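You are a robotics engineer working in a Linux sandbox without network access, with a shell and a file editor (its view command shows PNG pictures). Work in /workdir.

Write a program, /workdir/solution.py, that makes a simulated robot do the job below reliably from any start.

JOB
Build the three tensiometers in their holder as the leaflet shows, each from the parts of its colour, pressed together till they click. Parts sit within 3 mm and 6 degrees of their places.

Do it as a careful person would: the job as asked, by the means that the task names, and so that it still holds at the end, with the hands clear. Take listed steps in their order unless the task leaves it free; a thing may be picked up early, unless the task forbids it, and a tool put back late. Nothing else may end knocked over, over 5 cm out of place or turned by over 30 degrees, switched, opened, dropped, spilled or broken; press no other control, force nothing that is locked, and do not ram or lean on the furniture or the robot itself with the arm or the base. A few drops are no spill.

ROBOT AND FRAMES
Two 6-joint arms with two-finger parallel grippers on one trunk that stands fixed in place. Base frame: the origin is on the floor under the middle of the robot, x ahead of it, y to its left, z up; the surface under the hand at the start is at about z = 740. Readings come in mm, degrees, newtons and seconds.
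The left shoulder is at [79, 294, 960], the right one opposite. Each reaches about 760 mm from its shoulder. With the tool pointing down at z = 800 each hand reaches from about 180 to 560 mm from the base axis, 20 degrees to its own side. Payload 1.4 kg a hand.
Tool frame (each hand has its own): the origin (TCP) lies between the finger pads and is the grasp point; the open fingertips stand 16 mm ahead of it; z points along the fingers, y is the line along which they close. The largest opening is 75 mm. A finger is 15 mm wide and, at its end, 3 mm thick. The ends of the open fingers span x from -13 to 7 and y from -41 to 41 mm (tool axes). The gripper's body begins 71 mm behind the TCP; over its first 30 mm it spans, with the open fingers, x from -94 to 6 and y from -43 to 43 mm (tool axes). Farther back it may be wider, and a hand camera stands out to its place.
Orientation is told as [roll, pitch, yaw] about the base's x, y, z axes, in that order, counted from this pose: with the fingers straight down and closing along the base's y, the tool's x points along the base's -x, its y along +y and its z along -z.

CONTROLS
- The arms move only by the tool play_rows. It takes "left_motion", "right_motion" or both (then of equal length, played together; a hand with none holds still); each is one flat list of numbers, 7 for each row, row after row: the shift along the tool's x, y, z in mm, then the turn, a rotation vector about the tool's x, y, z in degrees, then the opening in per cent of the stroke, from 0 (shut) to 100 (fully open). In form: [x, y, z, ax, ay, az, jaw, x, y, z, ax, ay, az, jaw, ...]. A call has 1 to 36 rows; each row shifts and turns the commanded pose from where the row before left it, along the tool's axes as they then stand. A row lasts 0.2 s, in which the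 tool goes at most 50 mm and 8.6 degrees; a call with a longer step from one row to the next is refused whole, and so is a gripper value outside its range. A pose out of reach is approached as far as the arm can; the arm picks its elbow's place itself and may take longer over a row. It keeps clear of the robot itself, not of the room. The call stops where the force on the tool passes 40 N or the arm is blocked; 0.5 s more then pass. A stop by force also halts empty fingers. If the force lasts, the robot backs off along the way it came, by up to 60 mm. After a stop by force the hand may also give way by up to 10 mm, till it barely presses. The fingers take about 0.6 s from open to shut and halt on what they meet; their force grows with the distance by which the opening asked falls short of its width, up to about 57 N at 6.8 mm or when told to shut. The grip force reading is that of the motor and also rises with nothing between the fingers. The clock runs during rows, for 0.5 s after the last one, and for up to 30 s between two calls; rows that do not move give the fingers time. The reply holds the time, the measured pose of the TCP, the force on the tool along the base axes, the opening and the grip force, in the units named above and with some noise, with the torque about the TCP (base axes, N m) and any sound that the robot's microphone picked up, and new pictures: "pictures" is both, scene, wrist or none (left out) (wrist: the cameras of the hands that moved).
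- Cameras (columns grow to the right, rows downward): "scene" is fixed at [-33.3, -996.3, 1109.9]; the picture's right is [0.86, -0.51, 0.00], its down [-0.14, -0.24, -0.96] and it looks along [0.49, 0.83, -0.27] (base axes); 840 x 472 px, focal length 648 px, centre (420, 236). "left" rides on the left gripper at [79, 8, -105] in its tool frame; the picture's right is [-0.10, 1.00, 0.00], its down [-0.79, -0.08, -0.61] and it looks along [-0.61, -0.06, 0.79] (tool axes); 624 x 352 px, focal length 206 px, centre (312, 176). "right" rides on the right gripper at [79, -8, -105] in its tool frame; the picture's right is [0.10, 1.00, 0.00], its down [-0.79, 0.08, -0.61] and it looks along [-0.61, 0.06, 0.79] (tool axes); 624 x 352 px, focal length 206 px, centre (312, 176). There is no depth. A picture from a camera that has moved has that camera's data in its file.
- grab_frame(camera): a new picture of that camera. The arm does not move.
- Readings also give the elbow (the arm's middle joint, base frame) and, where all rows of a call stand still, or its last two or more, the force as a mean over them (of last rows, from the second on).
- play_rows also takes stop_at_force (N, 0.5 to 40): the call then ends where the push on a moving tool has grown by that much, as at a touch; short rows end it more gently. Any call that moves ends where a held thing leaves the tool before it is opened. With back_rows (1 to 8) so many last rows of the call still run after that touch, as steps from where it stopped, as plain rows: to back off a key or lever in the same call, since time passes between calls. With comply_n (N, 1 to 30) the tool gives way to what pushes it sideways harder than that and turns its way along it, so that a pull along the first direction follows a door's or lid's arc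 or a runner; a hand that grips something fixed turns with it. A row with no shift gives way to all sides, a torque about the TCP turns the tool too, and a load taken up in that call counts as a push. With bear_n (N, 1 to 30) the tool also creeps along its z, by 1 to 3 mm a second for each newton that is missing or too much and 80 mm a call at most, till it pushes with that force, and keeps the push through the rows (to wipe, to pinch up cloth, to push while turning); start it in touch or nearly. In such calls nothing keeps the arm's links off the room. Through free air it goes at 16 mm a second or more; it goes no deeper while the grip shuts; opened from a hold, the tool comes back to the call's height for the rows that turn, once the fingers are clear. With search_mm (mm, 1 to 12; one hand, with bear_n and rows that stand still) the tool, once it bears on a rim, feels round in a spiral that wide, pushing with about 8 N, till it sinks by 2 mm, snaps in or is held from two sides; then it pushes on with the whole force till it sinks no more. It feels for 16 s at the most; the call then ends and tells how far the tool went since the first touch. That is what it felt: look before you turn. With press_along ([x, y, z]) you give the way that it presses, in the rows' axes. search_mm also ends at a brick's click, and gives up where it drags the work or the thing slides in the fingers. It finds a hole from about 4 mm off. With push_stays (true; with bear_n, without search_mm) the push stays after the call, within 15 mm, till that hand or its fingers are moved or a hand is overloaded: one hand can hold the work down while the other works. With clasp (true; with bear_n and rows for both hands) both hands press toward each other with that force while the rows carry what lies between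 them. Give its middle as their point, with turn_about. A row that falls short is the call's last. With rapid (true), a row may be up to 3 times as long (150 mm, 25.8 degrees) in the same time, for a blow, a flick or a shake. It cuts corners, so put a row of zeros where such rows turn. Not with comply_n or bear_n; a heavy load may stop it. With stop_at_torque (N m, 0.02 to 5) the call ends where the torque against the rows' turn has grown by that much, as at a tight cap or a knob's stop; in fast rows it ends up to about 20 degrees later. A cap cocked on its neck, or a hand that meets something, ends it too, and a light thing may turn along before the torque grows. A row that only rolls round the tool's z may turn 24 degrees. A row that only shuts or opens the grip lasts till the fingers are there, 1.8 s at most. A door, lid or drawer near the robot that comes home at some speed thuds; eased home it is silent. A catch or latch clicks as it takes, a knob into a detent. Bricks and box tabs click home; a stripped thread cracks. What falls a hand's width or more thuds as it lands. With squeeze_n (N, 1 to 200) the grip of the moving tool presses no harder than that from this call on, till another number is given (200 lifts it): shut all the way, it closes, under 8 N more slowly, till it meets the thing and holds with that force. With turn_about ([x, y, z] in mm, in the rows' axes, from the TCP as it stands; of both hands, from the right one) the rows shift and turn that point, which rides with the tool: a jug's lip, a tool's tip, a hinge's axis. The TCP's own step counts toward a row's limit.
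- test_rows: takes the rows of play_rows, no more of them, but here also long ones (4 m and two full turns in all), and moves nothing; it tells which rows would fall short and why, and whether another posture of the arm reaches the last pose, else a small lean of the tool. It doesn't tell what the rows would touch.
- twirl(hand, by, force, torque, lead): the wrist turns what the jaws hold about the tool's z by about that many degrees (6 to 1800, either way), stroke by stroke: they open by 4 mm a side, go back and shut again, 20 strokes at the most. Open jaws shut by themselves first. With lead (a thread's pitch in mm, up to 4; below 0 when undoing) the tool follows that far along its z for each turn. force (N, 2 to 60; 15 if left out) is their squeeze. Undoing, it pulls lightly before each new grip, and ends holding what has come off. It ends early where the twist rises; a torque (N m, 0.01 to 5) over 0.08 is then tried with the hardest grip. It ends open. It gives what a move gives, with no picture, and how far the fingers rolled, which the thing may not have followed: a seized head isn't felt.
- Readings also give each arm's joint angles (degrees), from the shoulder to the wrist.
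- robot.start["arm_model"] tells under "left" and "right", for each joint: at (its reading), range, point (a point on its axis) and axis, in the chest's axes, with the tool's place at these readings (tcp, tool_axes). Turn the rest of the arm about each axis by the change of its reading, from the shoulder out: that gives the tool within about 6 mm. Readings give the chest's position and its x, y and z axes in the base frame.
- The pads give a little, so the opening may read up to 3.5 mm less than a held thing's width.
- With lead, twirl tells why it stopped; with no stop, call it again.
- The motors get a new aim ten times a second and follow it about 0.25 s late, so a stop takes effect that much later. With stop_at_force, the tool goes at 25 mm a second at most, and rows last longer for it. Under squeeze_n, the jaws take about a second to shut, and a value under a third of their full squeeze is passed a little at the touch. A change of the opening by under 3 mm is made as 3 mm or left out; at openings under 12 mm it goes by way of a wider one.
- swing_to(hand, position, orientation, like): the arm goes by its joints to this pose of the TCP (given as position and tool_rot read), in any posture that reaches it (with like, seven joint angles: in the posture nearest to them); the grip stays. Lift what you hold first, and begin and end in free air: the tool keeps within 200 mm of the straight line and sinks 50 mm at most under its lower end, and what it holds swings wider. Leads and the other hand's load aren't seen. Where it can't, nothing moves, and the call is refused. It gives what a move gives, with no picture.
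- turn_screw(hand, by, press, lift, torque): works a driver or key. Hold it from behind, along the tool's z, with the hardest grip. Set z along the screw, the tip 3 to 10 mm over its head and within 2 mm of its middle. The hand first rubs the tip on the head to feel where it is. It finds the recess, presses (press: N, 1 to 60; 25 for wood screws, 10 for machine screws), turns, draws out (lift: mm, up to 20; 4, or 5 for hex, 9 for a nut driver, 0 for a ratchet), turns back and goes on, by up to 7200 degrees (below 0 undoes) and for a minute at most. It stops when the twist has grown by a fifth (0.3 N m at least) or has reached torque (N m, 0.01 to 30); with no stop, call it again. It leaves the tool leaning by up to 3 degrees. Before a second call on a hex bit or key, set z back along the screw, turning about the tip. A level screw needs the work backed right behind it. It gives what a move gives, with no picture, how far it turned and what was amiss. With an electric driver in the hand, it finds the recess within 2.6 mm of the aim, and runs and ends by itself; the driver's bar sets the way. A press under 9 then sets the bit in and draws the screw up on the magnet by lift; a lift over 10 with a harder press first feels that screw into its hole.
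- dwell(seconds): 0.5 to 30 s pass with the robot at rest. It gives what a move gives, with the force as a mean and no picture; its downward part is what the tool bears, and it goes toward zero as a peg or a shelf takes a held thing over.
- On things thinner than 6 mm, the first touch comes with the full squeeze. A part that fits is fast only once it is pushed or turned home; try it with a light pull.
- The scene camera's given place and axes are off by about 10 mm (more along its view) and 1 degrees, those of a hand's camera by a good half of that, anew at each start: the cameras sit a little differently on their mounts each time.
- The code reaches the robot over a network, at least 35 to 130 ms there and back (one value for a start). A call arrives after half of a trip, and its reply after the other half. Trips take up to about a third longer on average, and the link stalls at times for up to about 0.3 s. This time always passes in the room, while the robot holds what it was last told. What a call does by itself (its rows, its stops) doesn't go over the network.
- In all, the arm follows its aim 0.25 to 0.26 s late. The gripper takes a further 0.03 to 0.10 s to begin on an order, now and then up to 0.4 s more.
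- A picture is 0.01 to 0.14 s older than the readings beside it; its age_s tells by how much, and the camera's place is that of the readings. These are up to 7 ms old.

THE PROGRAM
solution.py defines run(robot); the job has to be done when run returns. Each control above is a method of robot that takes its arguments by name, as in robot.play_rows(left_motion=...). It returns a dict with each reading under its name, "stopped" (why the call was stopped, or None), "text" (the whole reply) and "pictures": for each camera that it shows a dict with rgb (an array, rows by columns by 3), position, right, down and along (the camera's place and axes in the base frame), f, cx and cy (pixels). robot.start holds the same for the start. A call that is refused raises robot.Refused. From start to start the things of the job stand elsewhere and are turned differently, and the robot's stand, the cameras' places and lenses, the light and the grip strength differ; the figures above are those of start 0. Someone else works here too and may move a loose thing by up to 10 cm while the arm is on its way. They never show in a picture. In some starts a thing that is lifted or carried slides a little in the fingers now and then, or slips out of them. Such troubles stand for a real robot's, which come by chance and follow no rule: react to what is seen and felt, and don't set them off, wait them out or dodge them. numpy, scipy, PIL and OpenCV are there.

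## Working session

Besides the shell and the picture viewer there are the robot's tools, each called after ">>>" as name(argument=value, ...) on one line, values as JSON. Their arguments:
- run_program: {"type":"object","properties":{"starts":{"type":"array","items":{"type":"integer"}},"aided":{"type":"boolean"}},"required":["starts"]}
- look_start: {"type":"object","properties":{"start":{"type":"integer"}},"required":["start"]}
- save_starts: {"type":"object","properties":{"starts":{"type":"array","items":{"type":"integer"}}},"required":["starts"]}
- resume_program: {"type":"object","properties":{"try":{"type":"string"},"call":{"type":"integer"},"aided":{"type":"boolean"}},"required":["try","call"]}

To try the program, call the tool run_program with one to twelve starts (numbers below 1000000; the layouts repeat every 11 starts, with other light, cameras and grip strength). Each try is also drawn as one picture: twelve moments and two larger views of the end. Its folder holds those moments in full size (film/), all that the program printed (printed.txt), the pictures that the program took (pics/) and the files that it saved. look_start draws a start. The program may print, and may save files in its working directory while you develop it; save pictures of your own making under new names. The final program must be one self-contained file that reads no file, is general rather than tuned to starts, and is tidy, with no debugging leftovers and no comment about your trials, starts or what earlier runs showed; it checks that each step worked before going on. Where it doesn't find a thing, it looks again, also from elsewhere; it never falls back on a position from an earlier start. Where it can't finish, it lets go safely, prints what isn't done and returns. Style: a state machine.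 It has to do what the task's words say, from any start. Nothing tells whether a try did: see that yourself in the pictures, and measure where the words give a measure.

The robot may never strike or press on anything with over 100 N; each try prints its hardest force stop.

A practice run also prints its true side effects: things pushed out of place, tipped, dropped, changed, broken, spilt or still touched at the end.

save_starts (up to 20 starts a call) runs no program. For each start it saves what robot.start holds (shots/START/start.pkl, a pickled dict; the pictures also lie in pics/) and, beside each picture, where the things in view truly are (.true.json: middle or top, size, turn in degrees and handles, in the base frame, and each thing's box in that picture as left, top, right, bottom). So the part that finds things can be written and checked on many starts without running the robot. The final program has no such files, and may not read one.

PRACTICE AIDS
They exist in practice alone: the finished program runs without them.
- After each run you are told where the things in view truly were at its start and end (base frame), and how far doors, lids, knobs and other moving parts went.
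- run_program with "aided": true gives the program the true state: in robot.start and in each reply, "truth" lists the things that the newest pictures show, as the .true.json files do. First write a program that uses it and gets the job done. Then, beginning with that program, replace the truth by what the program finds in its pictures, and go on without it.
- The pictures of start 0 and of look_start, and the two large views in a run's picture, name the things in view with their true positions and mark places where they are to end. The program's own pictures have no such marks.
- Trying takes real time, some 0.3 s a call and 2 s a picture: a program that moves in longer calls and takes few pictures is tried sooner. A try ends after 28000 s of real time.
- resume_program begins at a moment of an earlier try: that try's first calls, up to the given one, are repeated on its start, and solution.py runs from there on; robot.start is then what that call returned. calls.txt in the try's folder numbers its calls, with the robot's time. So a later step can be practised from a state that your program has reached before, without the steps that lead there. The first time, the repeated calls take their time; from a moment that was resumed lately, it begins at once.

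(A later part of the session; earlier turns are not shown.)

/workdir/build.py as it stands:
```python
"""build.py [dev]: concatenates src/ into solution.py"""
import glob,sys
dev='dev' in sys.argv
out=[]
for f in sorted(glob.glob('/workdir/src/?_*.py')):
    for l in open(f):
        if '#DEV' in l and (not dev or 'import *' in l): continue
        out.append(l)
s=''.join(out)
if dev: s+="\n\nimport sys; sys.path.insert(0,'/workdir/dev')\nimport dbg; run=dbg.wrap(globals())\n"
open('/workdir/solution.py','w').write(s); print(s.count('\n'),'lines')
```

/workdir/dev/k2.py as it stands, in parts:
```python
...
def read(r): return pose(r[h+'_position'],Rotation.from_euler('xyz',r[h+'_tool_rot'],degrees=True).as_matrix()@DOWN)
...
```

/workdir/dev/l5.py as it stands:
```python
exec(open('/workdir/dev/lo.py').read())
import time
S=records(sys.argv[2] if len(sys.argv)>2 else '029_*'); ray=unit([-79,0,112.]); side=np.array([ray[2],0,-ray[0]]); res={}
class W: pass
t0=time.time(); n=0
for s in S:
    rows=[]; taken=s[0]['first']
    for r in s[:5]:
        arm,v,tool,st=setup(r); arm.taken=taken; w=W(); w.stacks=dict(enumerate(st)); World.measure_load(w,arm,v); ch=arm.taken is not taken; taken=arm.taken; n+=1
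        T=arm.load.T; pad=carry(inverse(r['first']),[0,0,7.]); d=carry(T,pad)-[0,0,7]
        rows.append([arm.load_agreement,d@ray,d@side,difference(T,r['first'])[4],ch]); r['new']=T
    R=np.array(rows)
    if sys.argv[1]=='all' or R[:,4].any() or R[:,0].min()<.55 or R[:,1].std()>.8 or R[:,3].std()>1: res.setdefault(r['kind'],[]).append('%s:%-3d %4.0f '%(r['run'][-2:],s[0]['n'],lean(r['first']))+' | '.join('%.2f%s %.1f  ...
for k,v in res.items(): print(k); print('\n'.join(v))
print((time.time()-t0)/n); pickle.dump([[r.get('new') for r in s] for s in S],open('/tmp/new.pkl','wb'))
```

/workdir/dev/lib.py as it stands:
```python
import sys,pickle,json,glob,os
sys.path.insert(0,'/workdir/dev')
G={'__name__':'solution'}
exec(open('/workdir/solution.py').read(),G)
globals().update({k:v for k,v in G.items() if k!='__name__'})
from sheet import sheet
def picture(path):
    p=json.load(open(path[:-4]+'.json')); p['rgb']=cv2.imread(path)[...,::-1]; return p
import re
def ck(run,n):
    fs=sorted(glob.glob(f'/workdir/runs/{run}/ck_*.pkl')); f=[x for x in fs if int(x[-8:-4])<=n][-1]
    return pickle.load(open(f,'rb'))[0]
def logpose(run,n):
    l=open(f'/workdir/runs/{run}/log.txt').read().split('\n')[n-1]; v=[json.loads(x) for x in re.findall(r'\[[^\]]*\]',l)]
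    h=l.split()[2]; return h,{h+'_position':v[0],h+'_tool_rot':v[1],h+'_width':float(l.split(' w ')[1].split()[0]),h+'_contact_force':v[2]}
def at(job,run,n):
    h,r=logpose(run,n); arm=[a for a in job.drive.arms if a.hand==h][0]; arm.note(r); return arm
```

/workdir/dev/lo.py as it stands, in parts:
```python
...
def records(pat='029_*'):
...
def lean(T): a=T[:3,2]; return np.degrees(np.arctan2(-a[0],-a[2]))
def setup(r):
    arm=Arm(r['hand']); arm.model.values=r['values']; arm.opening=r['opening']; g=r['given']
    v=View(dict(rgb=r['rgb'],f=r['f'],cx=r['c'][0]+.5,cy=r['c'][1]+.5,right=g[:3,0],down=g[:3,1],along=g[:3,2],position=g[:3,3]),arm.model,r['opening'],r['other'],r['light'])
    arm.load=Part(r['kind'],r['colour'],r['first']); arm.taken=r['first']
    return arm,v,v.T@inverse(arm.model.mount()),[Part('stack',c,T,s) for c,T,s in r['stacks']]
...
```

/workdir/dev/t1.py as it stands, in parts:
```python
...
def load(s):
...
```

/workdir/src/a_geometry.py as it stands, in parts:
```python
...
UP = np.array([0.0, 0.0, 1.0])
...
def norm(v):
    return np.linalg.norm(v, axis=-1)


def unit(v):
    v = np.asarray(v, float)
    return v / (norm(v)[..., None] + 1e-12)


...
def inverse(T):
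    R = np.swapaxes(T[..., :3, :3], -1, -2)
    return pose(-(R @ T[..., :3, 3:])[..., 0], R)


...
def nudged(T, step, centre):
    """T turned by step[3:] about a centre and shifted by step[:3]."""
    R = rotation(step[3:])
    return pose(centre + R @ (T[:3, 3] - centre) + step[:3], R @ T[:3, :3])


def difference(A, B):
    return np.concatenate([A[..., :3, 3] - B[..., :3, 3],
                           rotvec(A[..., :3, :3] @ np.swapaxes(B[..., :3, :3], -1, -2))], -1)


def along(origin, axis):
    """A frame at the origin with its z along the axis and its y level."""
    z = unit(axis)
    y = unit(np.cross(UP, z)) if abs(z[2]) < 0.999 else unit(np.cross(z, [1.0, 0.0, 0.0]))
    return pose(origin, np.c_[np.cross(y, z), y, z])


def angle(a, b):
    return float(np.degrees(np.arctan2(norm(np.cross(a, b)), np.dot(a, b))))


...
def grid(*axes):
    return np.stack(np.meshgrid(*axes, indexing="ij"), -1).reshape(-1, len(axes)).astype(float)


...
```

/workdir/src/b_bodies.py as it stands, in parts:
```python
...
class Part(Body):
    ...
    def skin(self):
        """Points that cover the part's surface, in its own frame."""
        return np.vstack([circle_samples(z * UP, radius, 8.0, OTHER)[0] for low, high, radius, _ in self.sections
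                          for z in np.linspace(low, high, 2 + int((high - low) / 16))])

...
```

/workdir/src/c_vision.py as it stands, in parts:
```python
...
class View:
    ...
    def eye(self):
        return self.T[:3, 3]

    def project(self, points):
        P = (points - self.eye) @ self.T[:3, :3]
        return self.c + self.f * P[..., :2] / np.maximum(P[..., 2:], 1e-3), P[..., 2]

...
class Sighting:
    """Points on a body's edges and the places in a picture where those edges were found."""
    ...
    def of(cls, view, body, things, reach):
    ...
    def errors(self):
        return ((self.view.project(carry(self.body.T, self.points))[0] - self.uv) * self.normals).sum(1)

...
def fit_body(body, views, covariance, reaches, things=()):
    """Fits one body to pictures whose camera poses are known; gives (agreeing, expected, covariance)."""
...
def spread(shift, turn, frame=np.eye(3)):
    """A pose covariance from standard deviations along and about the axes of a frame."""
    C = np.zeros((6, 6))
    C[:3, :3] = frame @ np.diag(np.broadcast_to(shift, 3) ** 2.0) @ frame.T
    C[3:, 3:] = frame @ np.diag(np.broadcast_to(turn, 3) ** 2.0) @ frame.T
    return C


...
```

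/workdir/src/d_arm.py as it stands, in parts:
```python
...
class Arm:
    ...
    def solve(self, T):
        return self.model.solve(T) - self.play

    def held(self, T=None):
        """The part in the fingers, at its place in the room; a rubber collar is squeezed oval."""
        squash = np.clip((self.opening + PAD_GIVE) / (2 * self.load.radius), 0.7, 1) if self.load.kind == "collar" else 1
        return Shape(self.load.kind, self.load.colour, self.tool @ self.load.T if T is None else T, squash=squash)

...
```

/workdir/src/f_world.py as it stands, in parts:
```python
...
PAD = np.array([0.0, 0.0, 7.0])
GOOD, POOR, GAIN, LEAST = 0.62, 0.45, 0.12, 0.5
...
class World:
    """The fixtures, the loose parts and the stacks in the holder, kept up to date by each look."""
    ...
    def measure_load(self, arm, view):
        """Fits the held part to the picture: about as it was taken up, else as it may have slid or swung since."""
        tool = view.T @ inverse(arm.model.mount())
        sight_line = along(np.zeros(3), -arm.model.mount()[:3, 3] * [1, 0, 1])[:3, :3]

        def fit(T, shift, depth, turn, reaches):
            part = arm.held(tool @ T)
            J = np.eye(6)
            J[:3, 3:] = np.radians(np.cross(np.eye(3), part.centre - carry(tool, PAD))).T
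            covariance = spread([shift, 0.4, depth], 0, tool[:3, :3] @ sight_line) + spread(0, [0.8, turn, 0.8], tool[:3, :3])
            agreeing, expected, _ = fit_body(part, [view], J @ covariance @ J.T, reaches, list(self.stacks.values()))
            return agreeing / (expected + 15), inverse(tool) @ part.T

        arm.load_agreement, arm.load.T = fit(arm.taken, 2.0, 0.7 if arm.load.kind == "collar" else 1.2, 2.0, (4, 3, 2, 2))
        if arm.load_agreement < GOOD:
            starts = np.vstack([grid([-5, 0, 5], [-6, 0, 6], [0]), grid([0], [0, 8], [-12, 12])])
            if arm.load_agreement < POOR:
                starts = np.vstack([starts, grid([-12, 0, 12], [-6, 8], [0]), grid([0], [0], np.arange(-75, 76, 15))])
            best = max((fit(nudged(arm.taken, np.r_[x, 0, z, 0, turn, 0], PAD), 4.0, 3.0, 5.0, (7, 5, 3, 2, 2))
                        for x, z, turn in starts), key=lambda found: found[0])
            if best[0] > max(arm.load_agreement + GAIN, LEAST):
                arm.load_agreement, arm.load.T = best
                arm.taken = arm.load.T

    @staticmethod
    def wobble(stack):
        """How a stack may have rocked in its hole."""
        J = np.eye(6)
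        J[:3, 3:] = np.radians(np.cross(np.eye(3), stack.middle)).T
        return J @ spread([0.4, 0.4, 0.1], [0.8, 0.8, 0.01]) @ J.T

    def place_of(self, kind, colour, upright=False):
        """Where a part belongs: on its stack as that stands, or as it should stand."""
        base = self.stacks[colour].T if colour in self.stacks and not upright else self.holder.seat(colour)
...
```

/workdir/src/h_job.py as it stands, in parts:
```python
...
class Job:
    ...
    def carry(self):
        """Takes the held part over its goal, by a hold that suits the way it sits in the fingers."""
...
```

View /workdir/v/s.png

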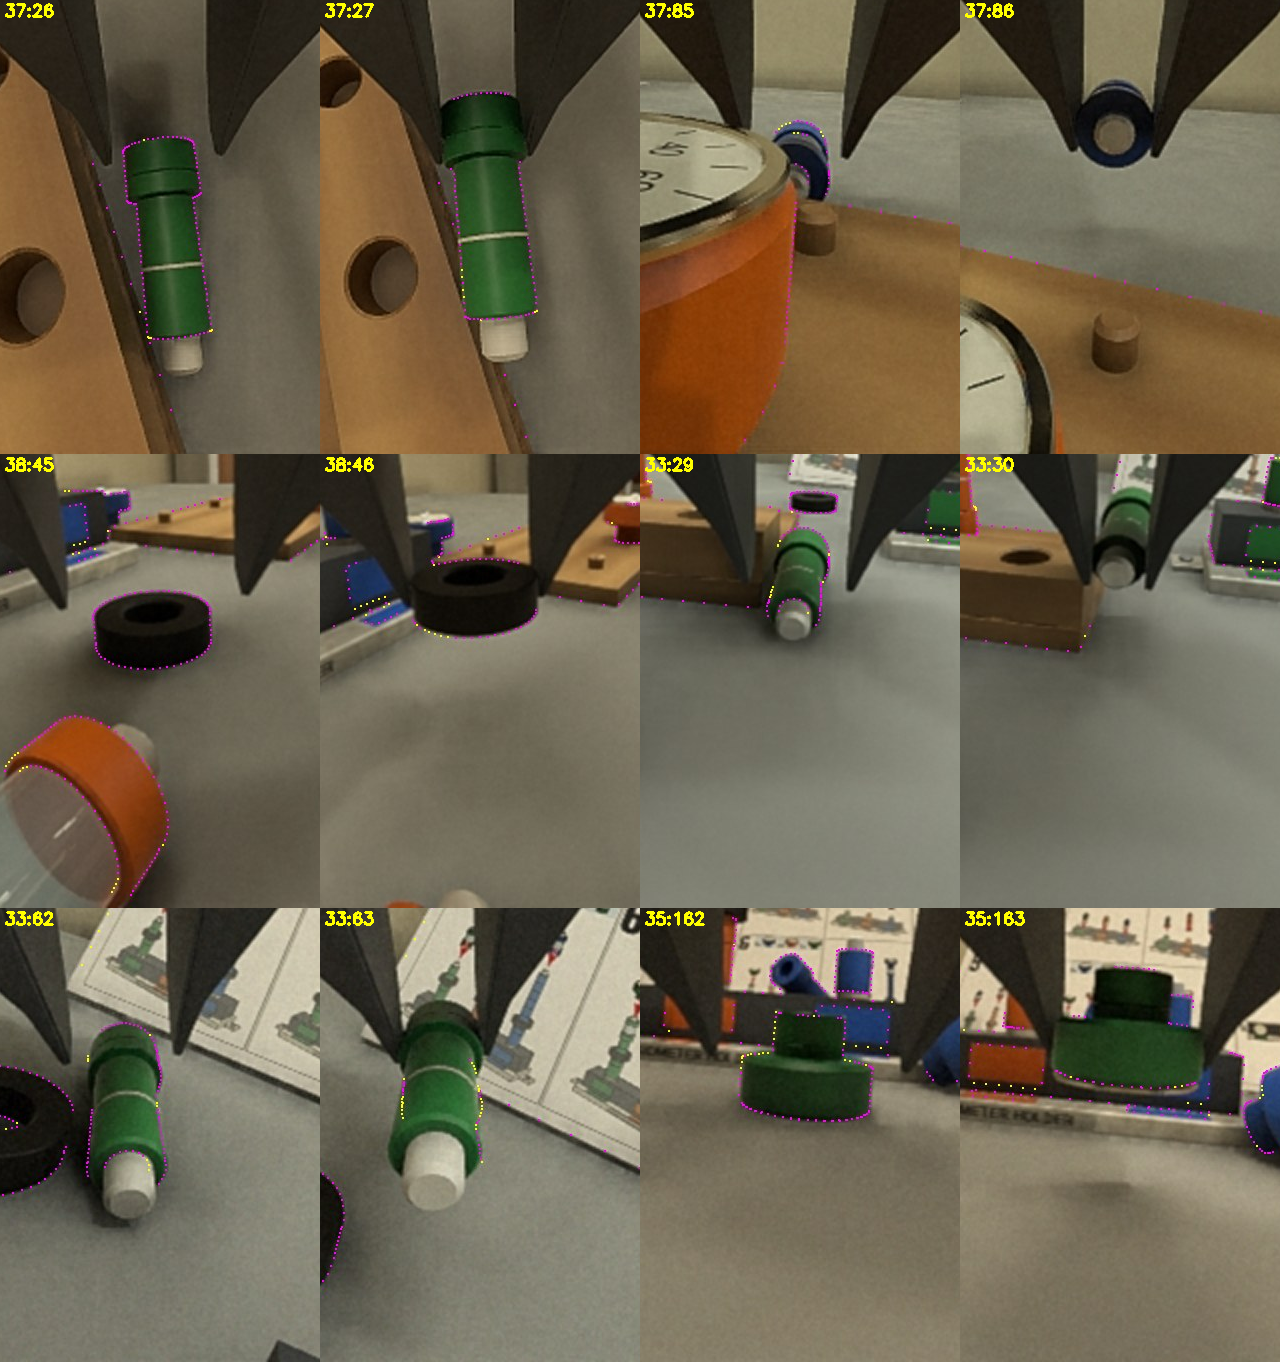

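```bash
cd /workdir; python - <<'E'
p='/workdir/src/f_world.py'; s=open(p).read()
old=s[s.index("        arm.load_agreement, arm.load.T = fit(arm.taken, 2.0"):s.index("    @staticmethod\n    def wobble")]
new='''        def pixels(T):
            return view.project(carry(tool @ T, arm.load.skin()))[0]

        arm.load_agreement, arm.load.T = fit(arm.taken, 2.0, 0.7 if arm.load.kind == "collar" else 1.2, 2.0, (4, 3, 2, 2))
        if arm.load_agreement < GOOD:
            starts = np.vstack([grid([-5, 0, 5], [-6, 0, 6], [0]), grid([0], [0, 8], [-12, 12])])
            if arm.load_agreement < POOR:
                starts = np.vstack([starts, grid([-11, 0, 11], [-6, 3, 12], [0]), grid([0], [0], np.arange(-75, 76, 15))])
            fits = [fit(nudged(arm.taken, np.r_[x, 0, z, 0, turn, 0], PAD), 4.0, 4.0, 5.0, (7, 5, 3, 2, 2)) for x, z, turn in starts]
            share, T = max(fits, key=lambda found: found[0] - 0.004 * norm(difference(found[1], arm.taken)))
            if share > max(arm.load_agreement + GAIN, LEAST) and np.median(np.abs(pixels(T) - pixels(arm.load.T))[:, 1]) > 1.5:
                arm.load_agreement, arm.load.T, arm.taken = share, T, T

'''
s=s.replace(old,new)
open(p,'w').write(s)
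E
python build.py dev; python dev/l5.py some; cat > dev/l6.py <<'E'
exec(open('/workdir/dev/lo.py').read())
S=records(); N=pickle.load(open('/tmp/new.pkl','rb')); rng=np.random.default_rng(1); res={}
class W: pass
for s,ns in zip(S,N):
    k=min(len(s),2)-1; r=s[k]; true=ns[k]
    if lean(true)<0 or lean(true)>100: continue
    for trial in range(3):
        arm,v,tool,st=setup(r); g=-tool[2,:3] if trial==1 else UP
        amount=rng.uniform(2,8); turn=rng.uniform(-25,25) if trial==2 else 0
        arm.taken=nudged(true,np.r_[-amount*g*[1,0,1]*(trial<2),0,turn,0],PAD); w=W(); w.stacks=dict(enumerate(st)); World.measure_load(w,arm,v)
        e=inverse(true)@arm.load.T; res.setdefault((r['kind'],trial),[]).append([norm(e[:2,3]),abs(e[2,3]),angle(e[:3,2],UP)])
for k,v in sorted(res.items()): v=np.array(v); print(k,'radial',np.sort(v[:,0])[[len(v)//2,-3,-2,-1]],'axial',np.sort(v[:,1])[[len(v)//2,-3,-2,-1]],'tilt',np.sort(v[:,2])[[len(v)//2,-3,-2,-1]])
E
python dev/l6.py
```

```text
2425 lines
cup
33:12    60 0.50 0.0 0.3 1 | 0.62 -0.5 0.2 0 | 0.60 -1.2 0.4 2
37:15    53 0.59 -0.8 0.5 1 | 0.57 -1.1 0.5 1 | 0.56 -0.4 0.4 1 | 0.57 -0.5 0.4 1
shaft
33:30   -60 0.17 -0.8 0.2 -0 | 0.14 -0.0 0.1 -1 | 0.12 -0.1 -0.8 1 | 0.13 -0.0 -0.9 1
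33:63   -60 0.17 0.2 -0.9 -2 | 0.21 0.2 -1.5 -0
35:67    90 0.80* -2.6 -4.4 0 | 0.79 -2.6 -4.4 0 | 0.79 -2.6 -4.4 0
35:193  120 0.74* 0.0 -5.3 -2 | 0.73 -0.3 -5.1 -1
37:27  -105 0.65* -14.6 -5.8 -2 | 0.72 -16.3 -7.0 -1
tube
35:5    112 0.79* 1.6 -3.3 1 | 0.80 1.2 -3.3 0
35:210   75 0.52 0.7 -0.8 0 | 0.65 0.7 -0.7 1 | 0.69 0.9 -0.5 1 | 0.68 0.8 -0.5 1
37:86   -45 0.71* -0.7 -9.9 1 | 0.75 -0.6 -9.5 1
gauge
35:163 -127 0.52 -0.9 0.1 0 | 0.45 -1.6 0.2 2
collar
37:56    38 0.74* -2.7 2.4 -0 | 0.78 -2.6 2.5 -1 | 0.75 -2.5 2.4 -1
38:46    37 0.81* -9.2 3.9 0 | 0.82 -9.1 3.9 0 | 0.80 -9.0 4.0 0
0.06313397367978425
('collar', 0) radial [1.8 2.6 3.  3.7] axial [1.1 1.7 1.8 4.3] tilt [0.5 0.9 1.1 1.6]
('collar', 1) radial [2.6 3.4 4.1 6.8] axial [1.3 1.8 2.2 4.7] tilt [0.6 1.1 2.1 2.1]
('collar', 2) radial [0.5 1.7 3.7 4.1] axial [0.2 0.8 2.  2.2] tilt [0.6 1.  2.1 2.8]
('cup', 0) radial [1.1 1.2 1.4 1.5] axial [0.6 0.8 0.8 0.9] tilt [1.9 2.2 2.4 2.8]
('cup', 1) radial [0.4 0.7 0.7 1.4] axial [0.2 0.4 0.6 1.4] tilt [1.  2.4 3.5 5. ]
('cup', 2) radial [0.5 1.6 1.6 6.4] axial [0.3 0.7 1.3 1.6] tilt [1.6 2.7 4.5 7.6]
('gauge', 0) radial [2.4 4.3 5.2 6.6] axial [1.  1.6 2.2 4.2] tilt [1.  2.6 3.2 3.3]
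('gauge', 1) radial [2.  3.  5.1 5.6] axial [0.9 1.3 2.9 4.1] tilt [1.2 2.1 2.3 3.8]
('gauge', 2) radial [1.  2.4 2.7 3.8] axial [0.6 0.7 1.  1.7] tilt [0.9 1.9 2.2 4.3]
('shaft', 0) radial [1.1 2.9 4.1 4.6] axial [0.7 1.2 1.7 3.4] tilt [0.3 0.9 1.3 2. ]
('shaft', 1) radial [1.1 1.8 2.  2.6] axial [0.6 1.2 1.2 2.8] tilt [0.6 1.7 1.7 3.1]
('shaft', 2) radial [0.7 2.4 5.4 9. ] axial [0.3 1.5 1.9 2. ] tilt [0.6 3.7 5.2 6.9]
('tube', 0) radial [0.7 1.4 1.7 2.2] axial [0.2 0.8 0.8 1.8] tilt [0.5 1.  1.4 1.4]
('tube', 1) radial [0.6 1.  1.4 3.3] axial [0.2 1.  1.4 1.4] tilt [0.5 1.5 2.3 6.1]
('tube', 2) radial [0.4 0.7 1.5 8.9] axial [0.1 0.3 1.  3.9] tilt [0.5 1.3 1.3 9.4]
```

```bash
cd /workdir; cat > dev/l7.py <<'E'
exec(open('/workdir/dev/lo.py').read())
S=records(); D={}
for s in S:
    for r in s[:3]:
        if not 0<lean(r['first'])<100: continue
        arm,v,tool,st=setup(r); b=arm.held(tool@r['first']); ray=along(np.zeros(3),b.centre-v.eye)[:3,:3]
        a,e,_=fit_body(b,[v],spread([1.5,1.5,.2],.0,ray)+spread(0,[.8,1,.8],tool[:3,:3]),(4,3,2,2),st)
        if a<.55*e: continue
        g=Sighting.of(v,b,st,2); err=g.errors(); P=g.points
        uv=v.project(carry(b.T,P))[0]; rad=unit(P*[1,1,0])
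        dr=((v.project(carry(b.T,P+.1*rad))[0]-uv)*g.normals).sum(1)*10; dz=((v.project(carry(b.T,P+.1*UP))[0]-uv)*g.normals).sum(1)*10
        for p,x,y,z in zip(P/b.scale,err,dr,dz):
            zs=np.r_[0,b.sections[:,1]]; k=np.abs(zs-p[2]).argmin()
            key=(r['kind'],'rim%d'%k if abs(zs[k]-p[2])<.01 else 'side%d'%np.searchsorted(zs,p[2]),round(norm(p[:2]),1))
            D.setdefault(key,[]).append([x,y,z])
for k,v in sorted(D.items()):
    v=np.array(v); w=np.ones(len(v))
    for _ in range(8):
        A=v[:,1:]; c=np.linalg.solve(A.T@(A*w[:,None])+np.eye(2)*3,-A.T@(v[:,0]*w)); e=v[:,0]+A@c; w=1/(1+(e/.4)**2)
    print(k,len(v),'dr %.2f dz %.2f  mad %.2f'%(*c,np.median(np.abs(e))))
E
python dev/l7.py
```

```text
('collar', 'rim0', np.float64(11.0)) 88 dr 0.25 dz 0.28  mad 0.15
('collar', 'rim0', np.float64(20.9)) 653 dr -0.13 dz -0.29  mad 0.23
('collar', 'rim1', np.float64(11.0)) 1069 dr -0.51 dz -0.33  mad 0.55
('collar', 'rim1', np.float64(20.9)) 871 dr -0.27 dz 0.15  mad 0.24
('collar', 'side1', np.float64(20.9)) 4 dr 0.07 dz 0.00  mad 0.30
('cup', 'rim0', np.float64(7.5)) 406 dr 0.37 dz 0.28  mad 0.47
('cup', 'rim1', np.float64(10.8)) 664 dr -0.61 dz -0.64  mad 0.70
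('cup', 'rim2', np.float64(11.9)) 81 dr 0.02 dz -0.25  mad 0.13
('cup', 'rim2', np.float64(12.0)) 465 dr -0.14 dz -0.21  mad 0.20
('cup', 'rim3', np.float64(5.5)) 160 dr 0.55 dz 0.37  mad 0.44
('cup', 'rim3', np.float64(11.9)) 68 dr -0.06 dz 0.46  mad 0.45
('cup', 'rim3', np.float64(12.0)) 329 dr -0.35 dz 0.44  mad 0.43
('cup', 'rim4', np.float64(5.5)) 338 dr -0.23 dz -0.30  mad 0.68
('cup', 'side1', np.float64(7.5)) 2 dr 0.08 dz 0.00  mad 1.90
('cup', 'side2', np.float64(10.8)) 1155 dr 0.32 dz 0.00  mad 0.30
('cup', 'side3', np.float64(11.9)) 12 dr -0.19 dz -0.00  mad 0.11
('cup', 'side3', np.float64(12.0)) 36 dr -0.19 dz -0.00  mad 0.14
('cup', 'side4', np.float64(5.5)) 355 dr 0.28 dz 0.00  mad 0.22
('gauge', 'rim0', np.float64(6.2)) 139 dr 0.10 dz -0.05  mad 0.33
('gauge', 'rim0', np.float64(12.8)) 794 dr -0.10 dz -0.17  mad 0.18
('gauge', 'rim1', np.float64(12.8)) 104 dr -0.59 dz 0.22  mad 0.88
('gauge', 'rim1', np.float64(23.8)) 428 dr 0.35 dz -0.27  mad 0.44
('gauge', 'rim2', np.float64(23.8)) 361 dr -0.54 dz 0.28  mad 0.47
('gauge', 'rim3', np.float64(23.5)) 802 dr -0.04 dz 0.06  mad 0.27
('gauge', 'side1', np.float64(12.8)) 214 dr -0.08 dz -0.00  mad 0.22
('shaft', 'rim0', np.float64(6.2)) 283 dr 0.60 dz -0.17  mad 0.32
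('shaft', 'rim0', np.float64(12.9)) 1053 dr 0.03 dz 0.04  mad 0.32
('shaft', 'rim1', np.float64(9.8)) 367 dr 0.10 dz 0.39  mad 0.37
('shaft', 'rim1', np.float64(9.9)) 3 dr -0.03 dz 0.05  mad 0.17
('shaft', 'rim1', np.float64(12.9)) 971 dr -0.14 dz -0.00  mad 0.23
('shaft', 'rim2', np.float64(5.5)) 97 dr -0.00 dz 0.31  mad 0.56
('shaft', 'rim2', np.float64(9.8)) 401 dr -0.36 dz 0.29  mad 0.26
('shaft', 'rim2', np.float64(9.9)) 9 dr -0.08 dz 0.26  mad 0.21
('shaft', 'rim3', np.float64(5.5)) 346 dr -0.20 dz -0.21  mad 0.54
('shaft', 'side1', np.float64(12.9)) 574 dr -0.03 dz 0.00  mad 0.14
('shaft', 'side2', np.float64(9.8)) 829 dr 0.03 dz -0.00  mad 0.24
('shaft', 'side2', np.float64(9.9)) 62 dr -0.03 dz 0.00  mad 0.30
('shaft', 'side3', np.float64(5.5)) 237 dr 0.38 dz 0.00  mad 0.33
('tube', 'rim0', np.float64(6.2)) 637 dr -0.12 dz 0.34  mad 0.51
('tube', 'rim0', np.float64(12.8)) 945 dr 0.08 dz 0.07  mad 0.31
('tube', 'rim1', np.float64(10.6)) 156 dr 0.74 dz 0.22  mad 0.20
('tube', 'rim1', np.float64(12.8)) 634 dr -0.43 dz -0.16  mad 0.33
('tube', 'rim2', np.float64(10.6)) 546 dr 0.05 dz 0.43  mad 0.28
('tube', 'rim2', np.float64(12.8)) 516 dr 0.14 dz -0.01  mad 0.29
('tube', 'rim3', np.float64(5.5)) 33 dr 0.22 dz 0.24  mad 0.11
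('tube', 'rim3', np.float64(12.8)) 574 dr -0.24 dz 0.04  mad 0.22
('tube', 'rim4', np.float64(5.5)) 306 dr -0.45 dz -1.09  mad 0.34
('tube', 'side1', np.float64(12.8)) 204 dr -0.04 dz 0.00  mad 0.20
('tube', 'side2', np.float64(10.6)) 242 dr 0.00 dz -0.00  mad 0.52
('tube', 'side3', np.float64(12.8)) 15 dr 0.00 dz -0.00  mad 0.13
('tube', 'side4', np.float64(5.5)) 97 dr 0.27 dz 0.00  mad 0.28
```

```bash
cd /workdir; ls; wc -l src/*; cat build.py; ls /tmp/exp.py /tmp/stop /tmp/resume; cat /tmp/stop
```

```text
build.py
dev
load_001.pkl
pics
runs
shots
solution.py
src
start0
v
      0 src/__pycache__
    237 src/a_geometry.py
    343 src/b_bodies.py
    387 src/c_vision.py
    195 src/d_arm.py
    225 src/e_finding.py
    222 src/f_world.py
    343 src/g_plan.py
    476 src/h_job.py
   2428 total
"""build.py [dev]: concatenates src/ into solution.py"""
import glob,sys
dev='dev' in sys.argv
out=[]
for f in sorted(glob.glob('/workdir/src/?_*.py')):
    for l in open(f):
        if '#DEV' in l and (not dev or 'import *' in l): continue
        out.append(l)
s=''.join(out)
if dev: s+="\n\nimport sys; sys.path.insert(0,'/workdir/dev')\nimport dbg; run=dbg.wrap(globals())\n"
open('/workdir/solution.py','w').write(s); print(s.count('\n'),'lines')
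/tmp/stop
9999wc: src/__pycache__: Is a directory
ls: cannot access '/tmp/exp.py': No such file or directory
ls: cannot access '/tmp/resume': No such file or directory
```

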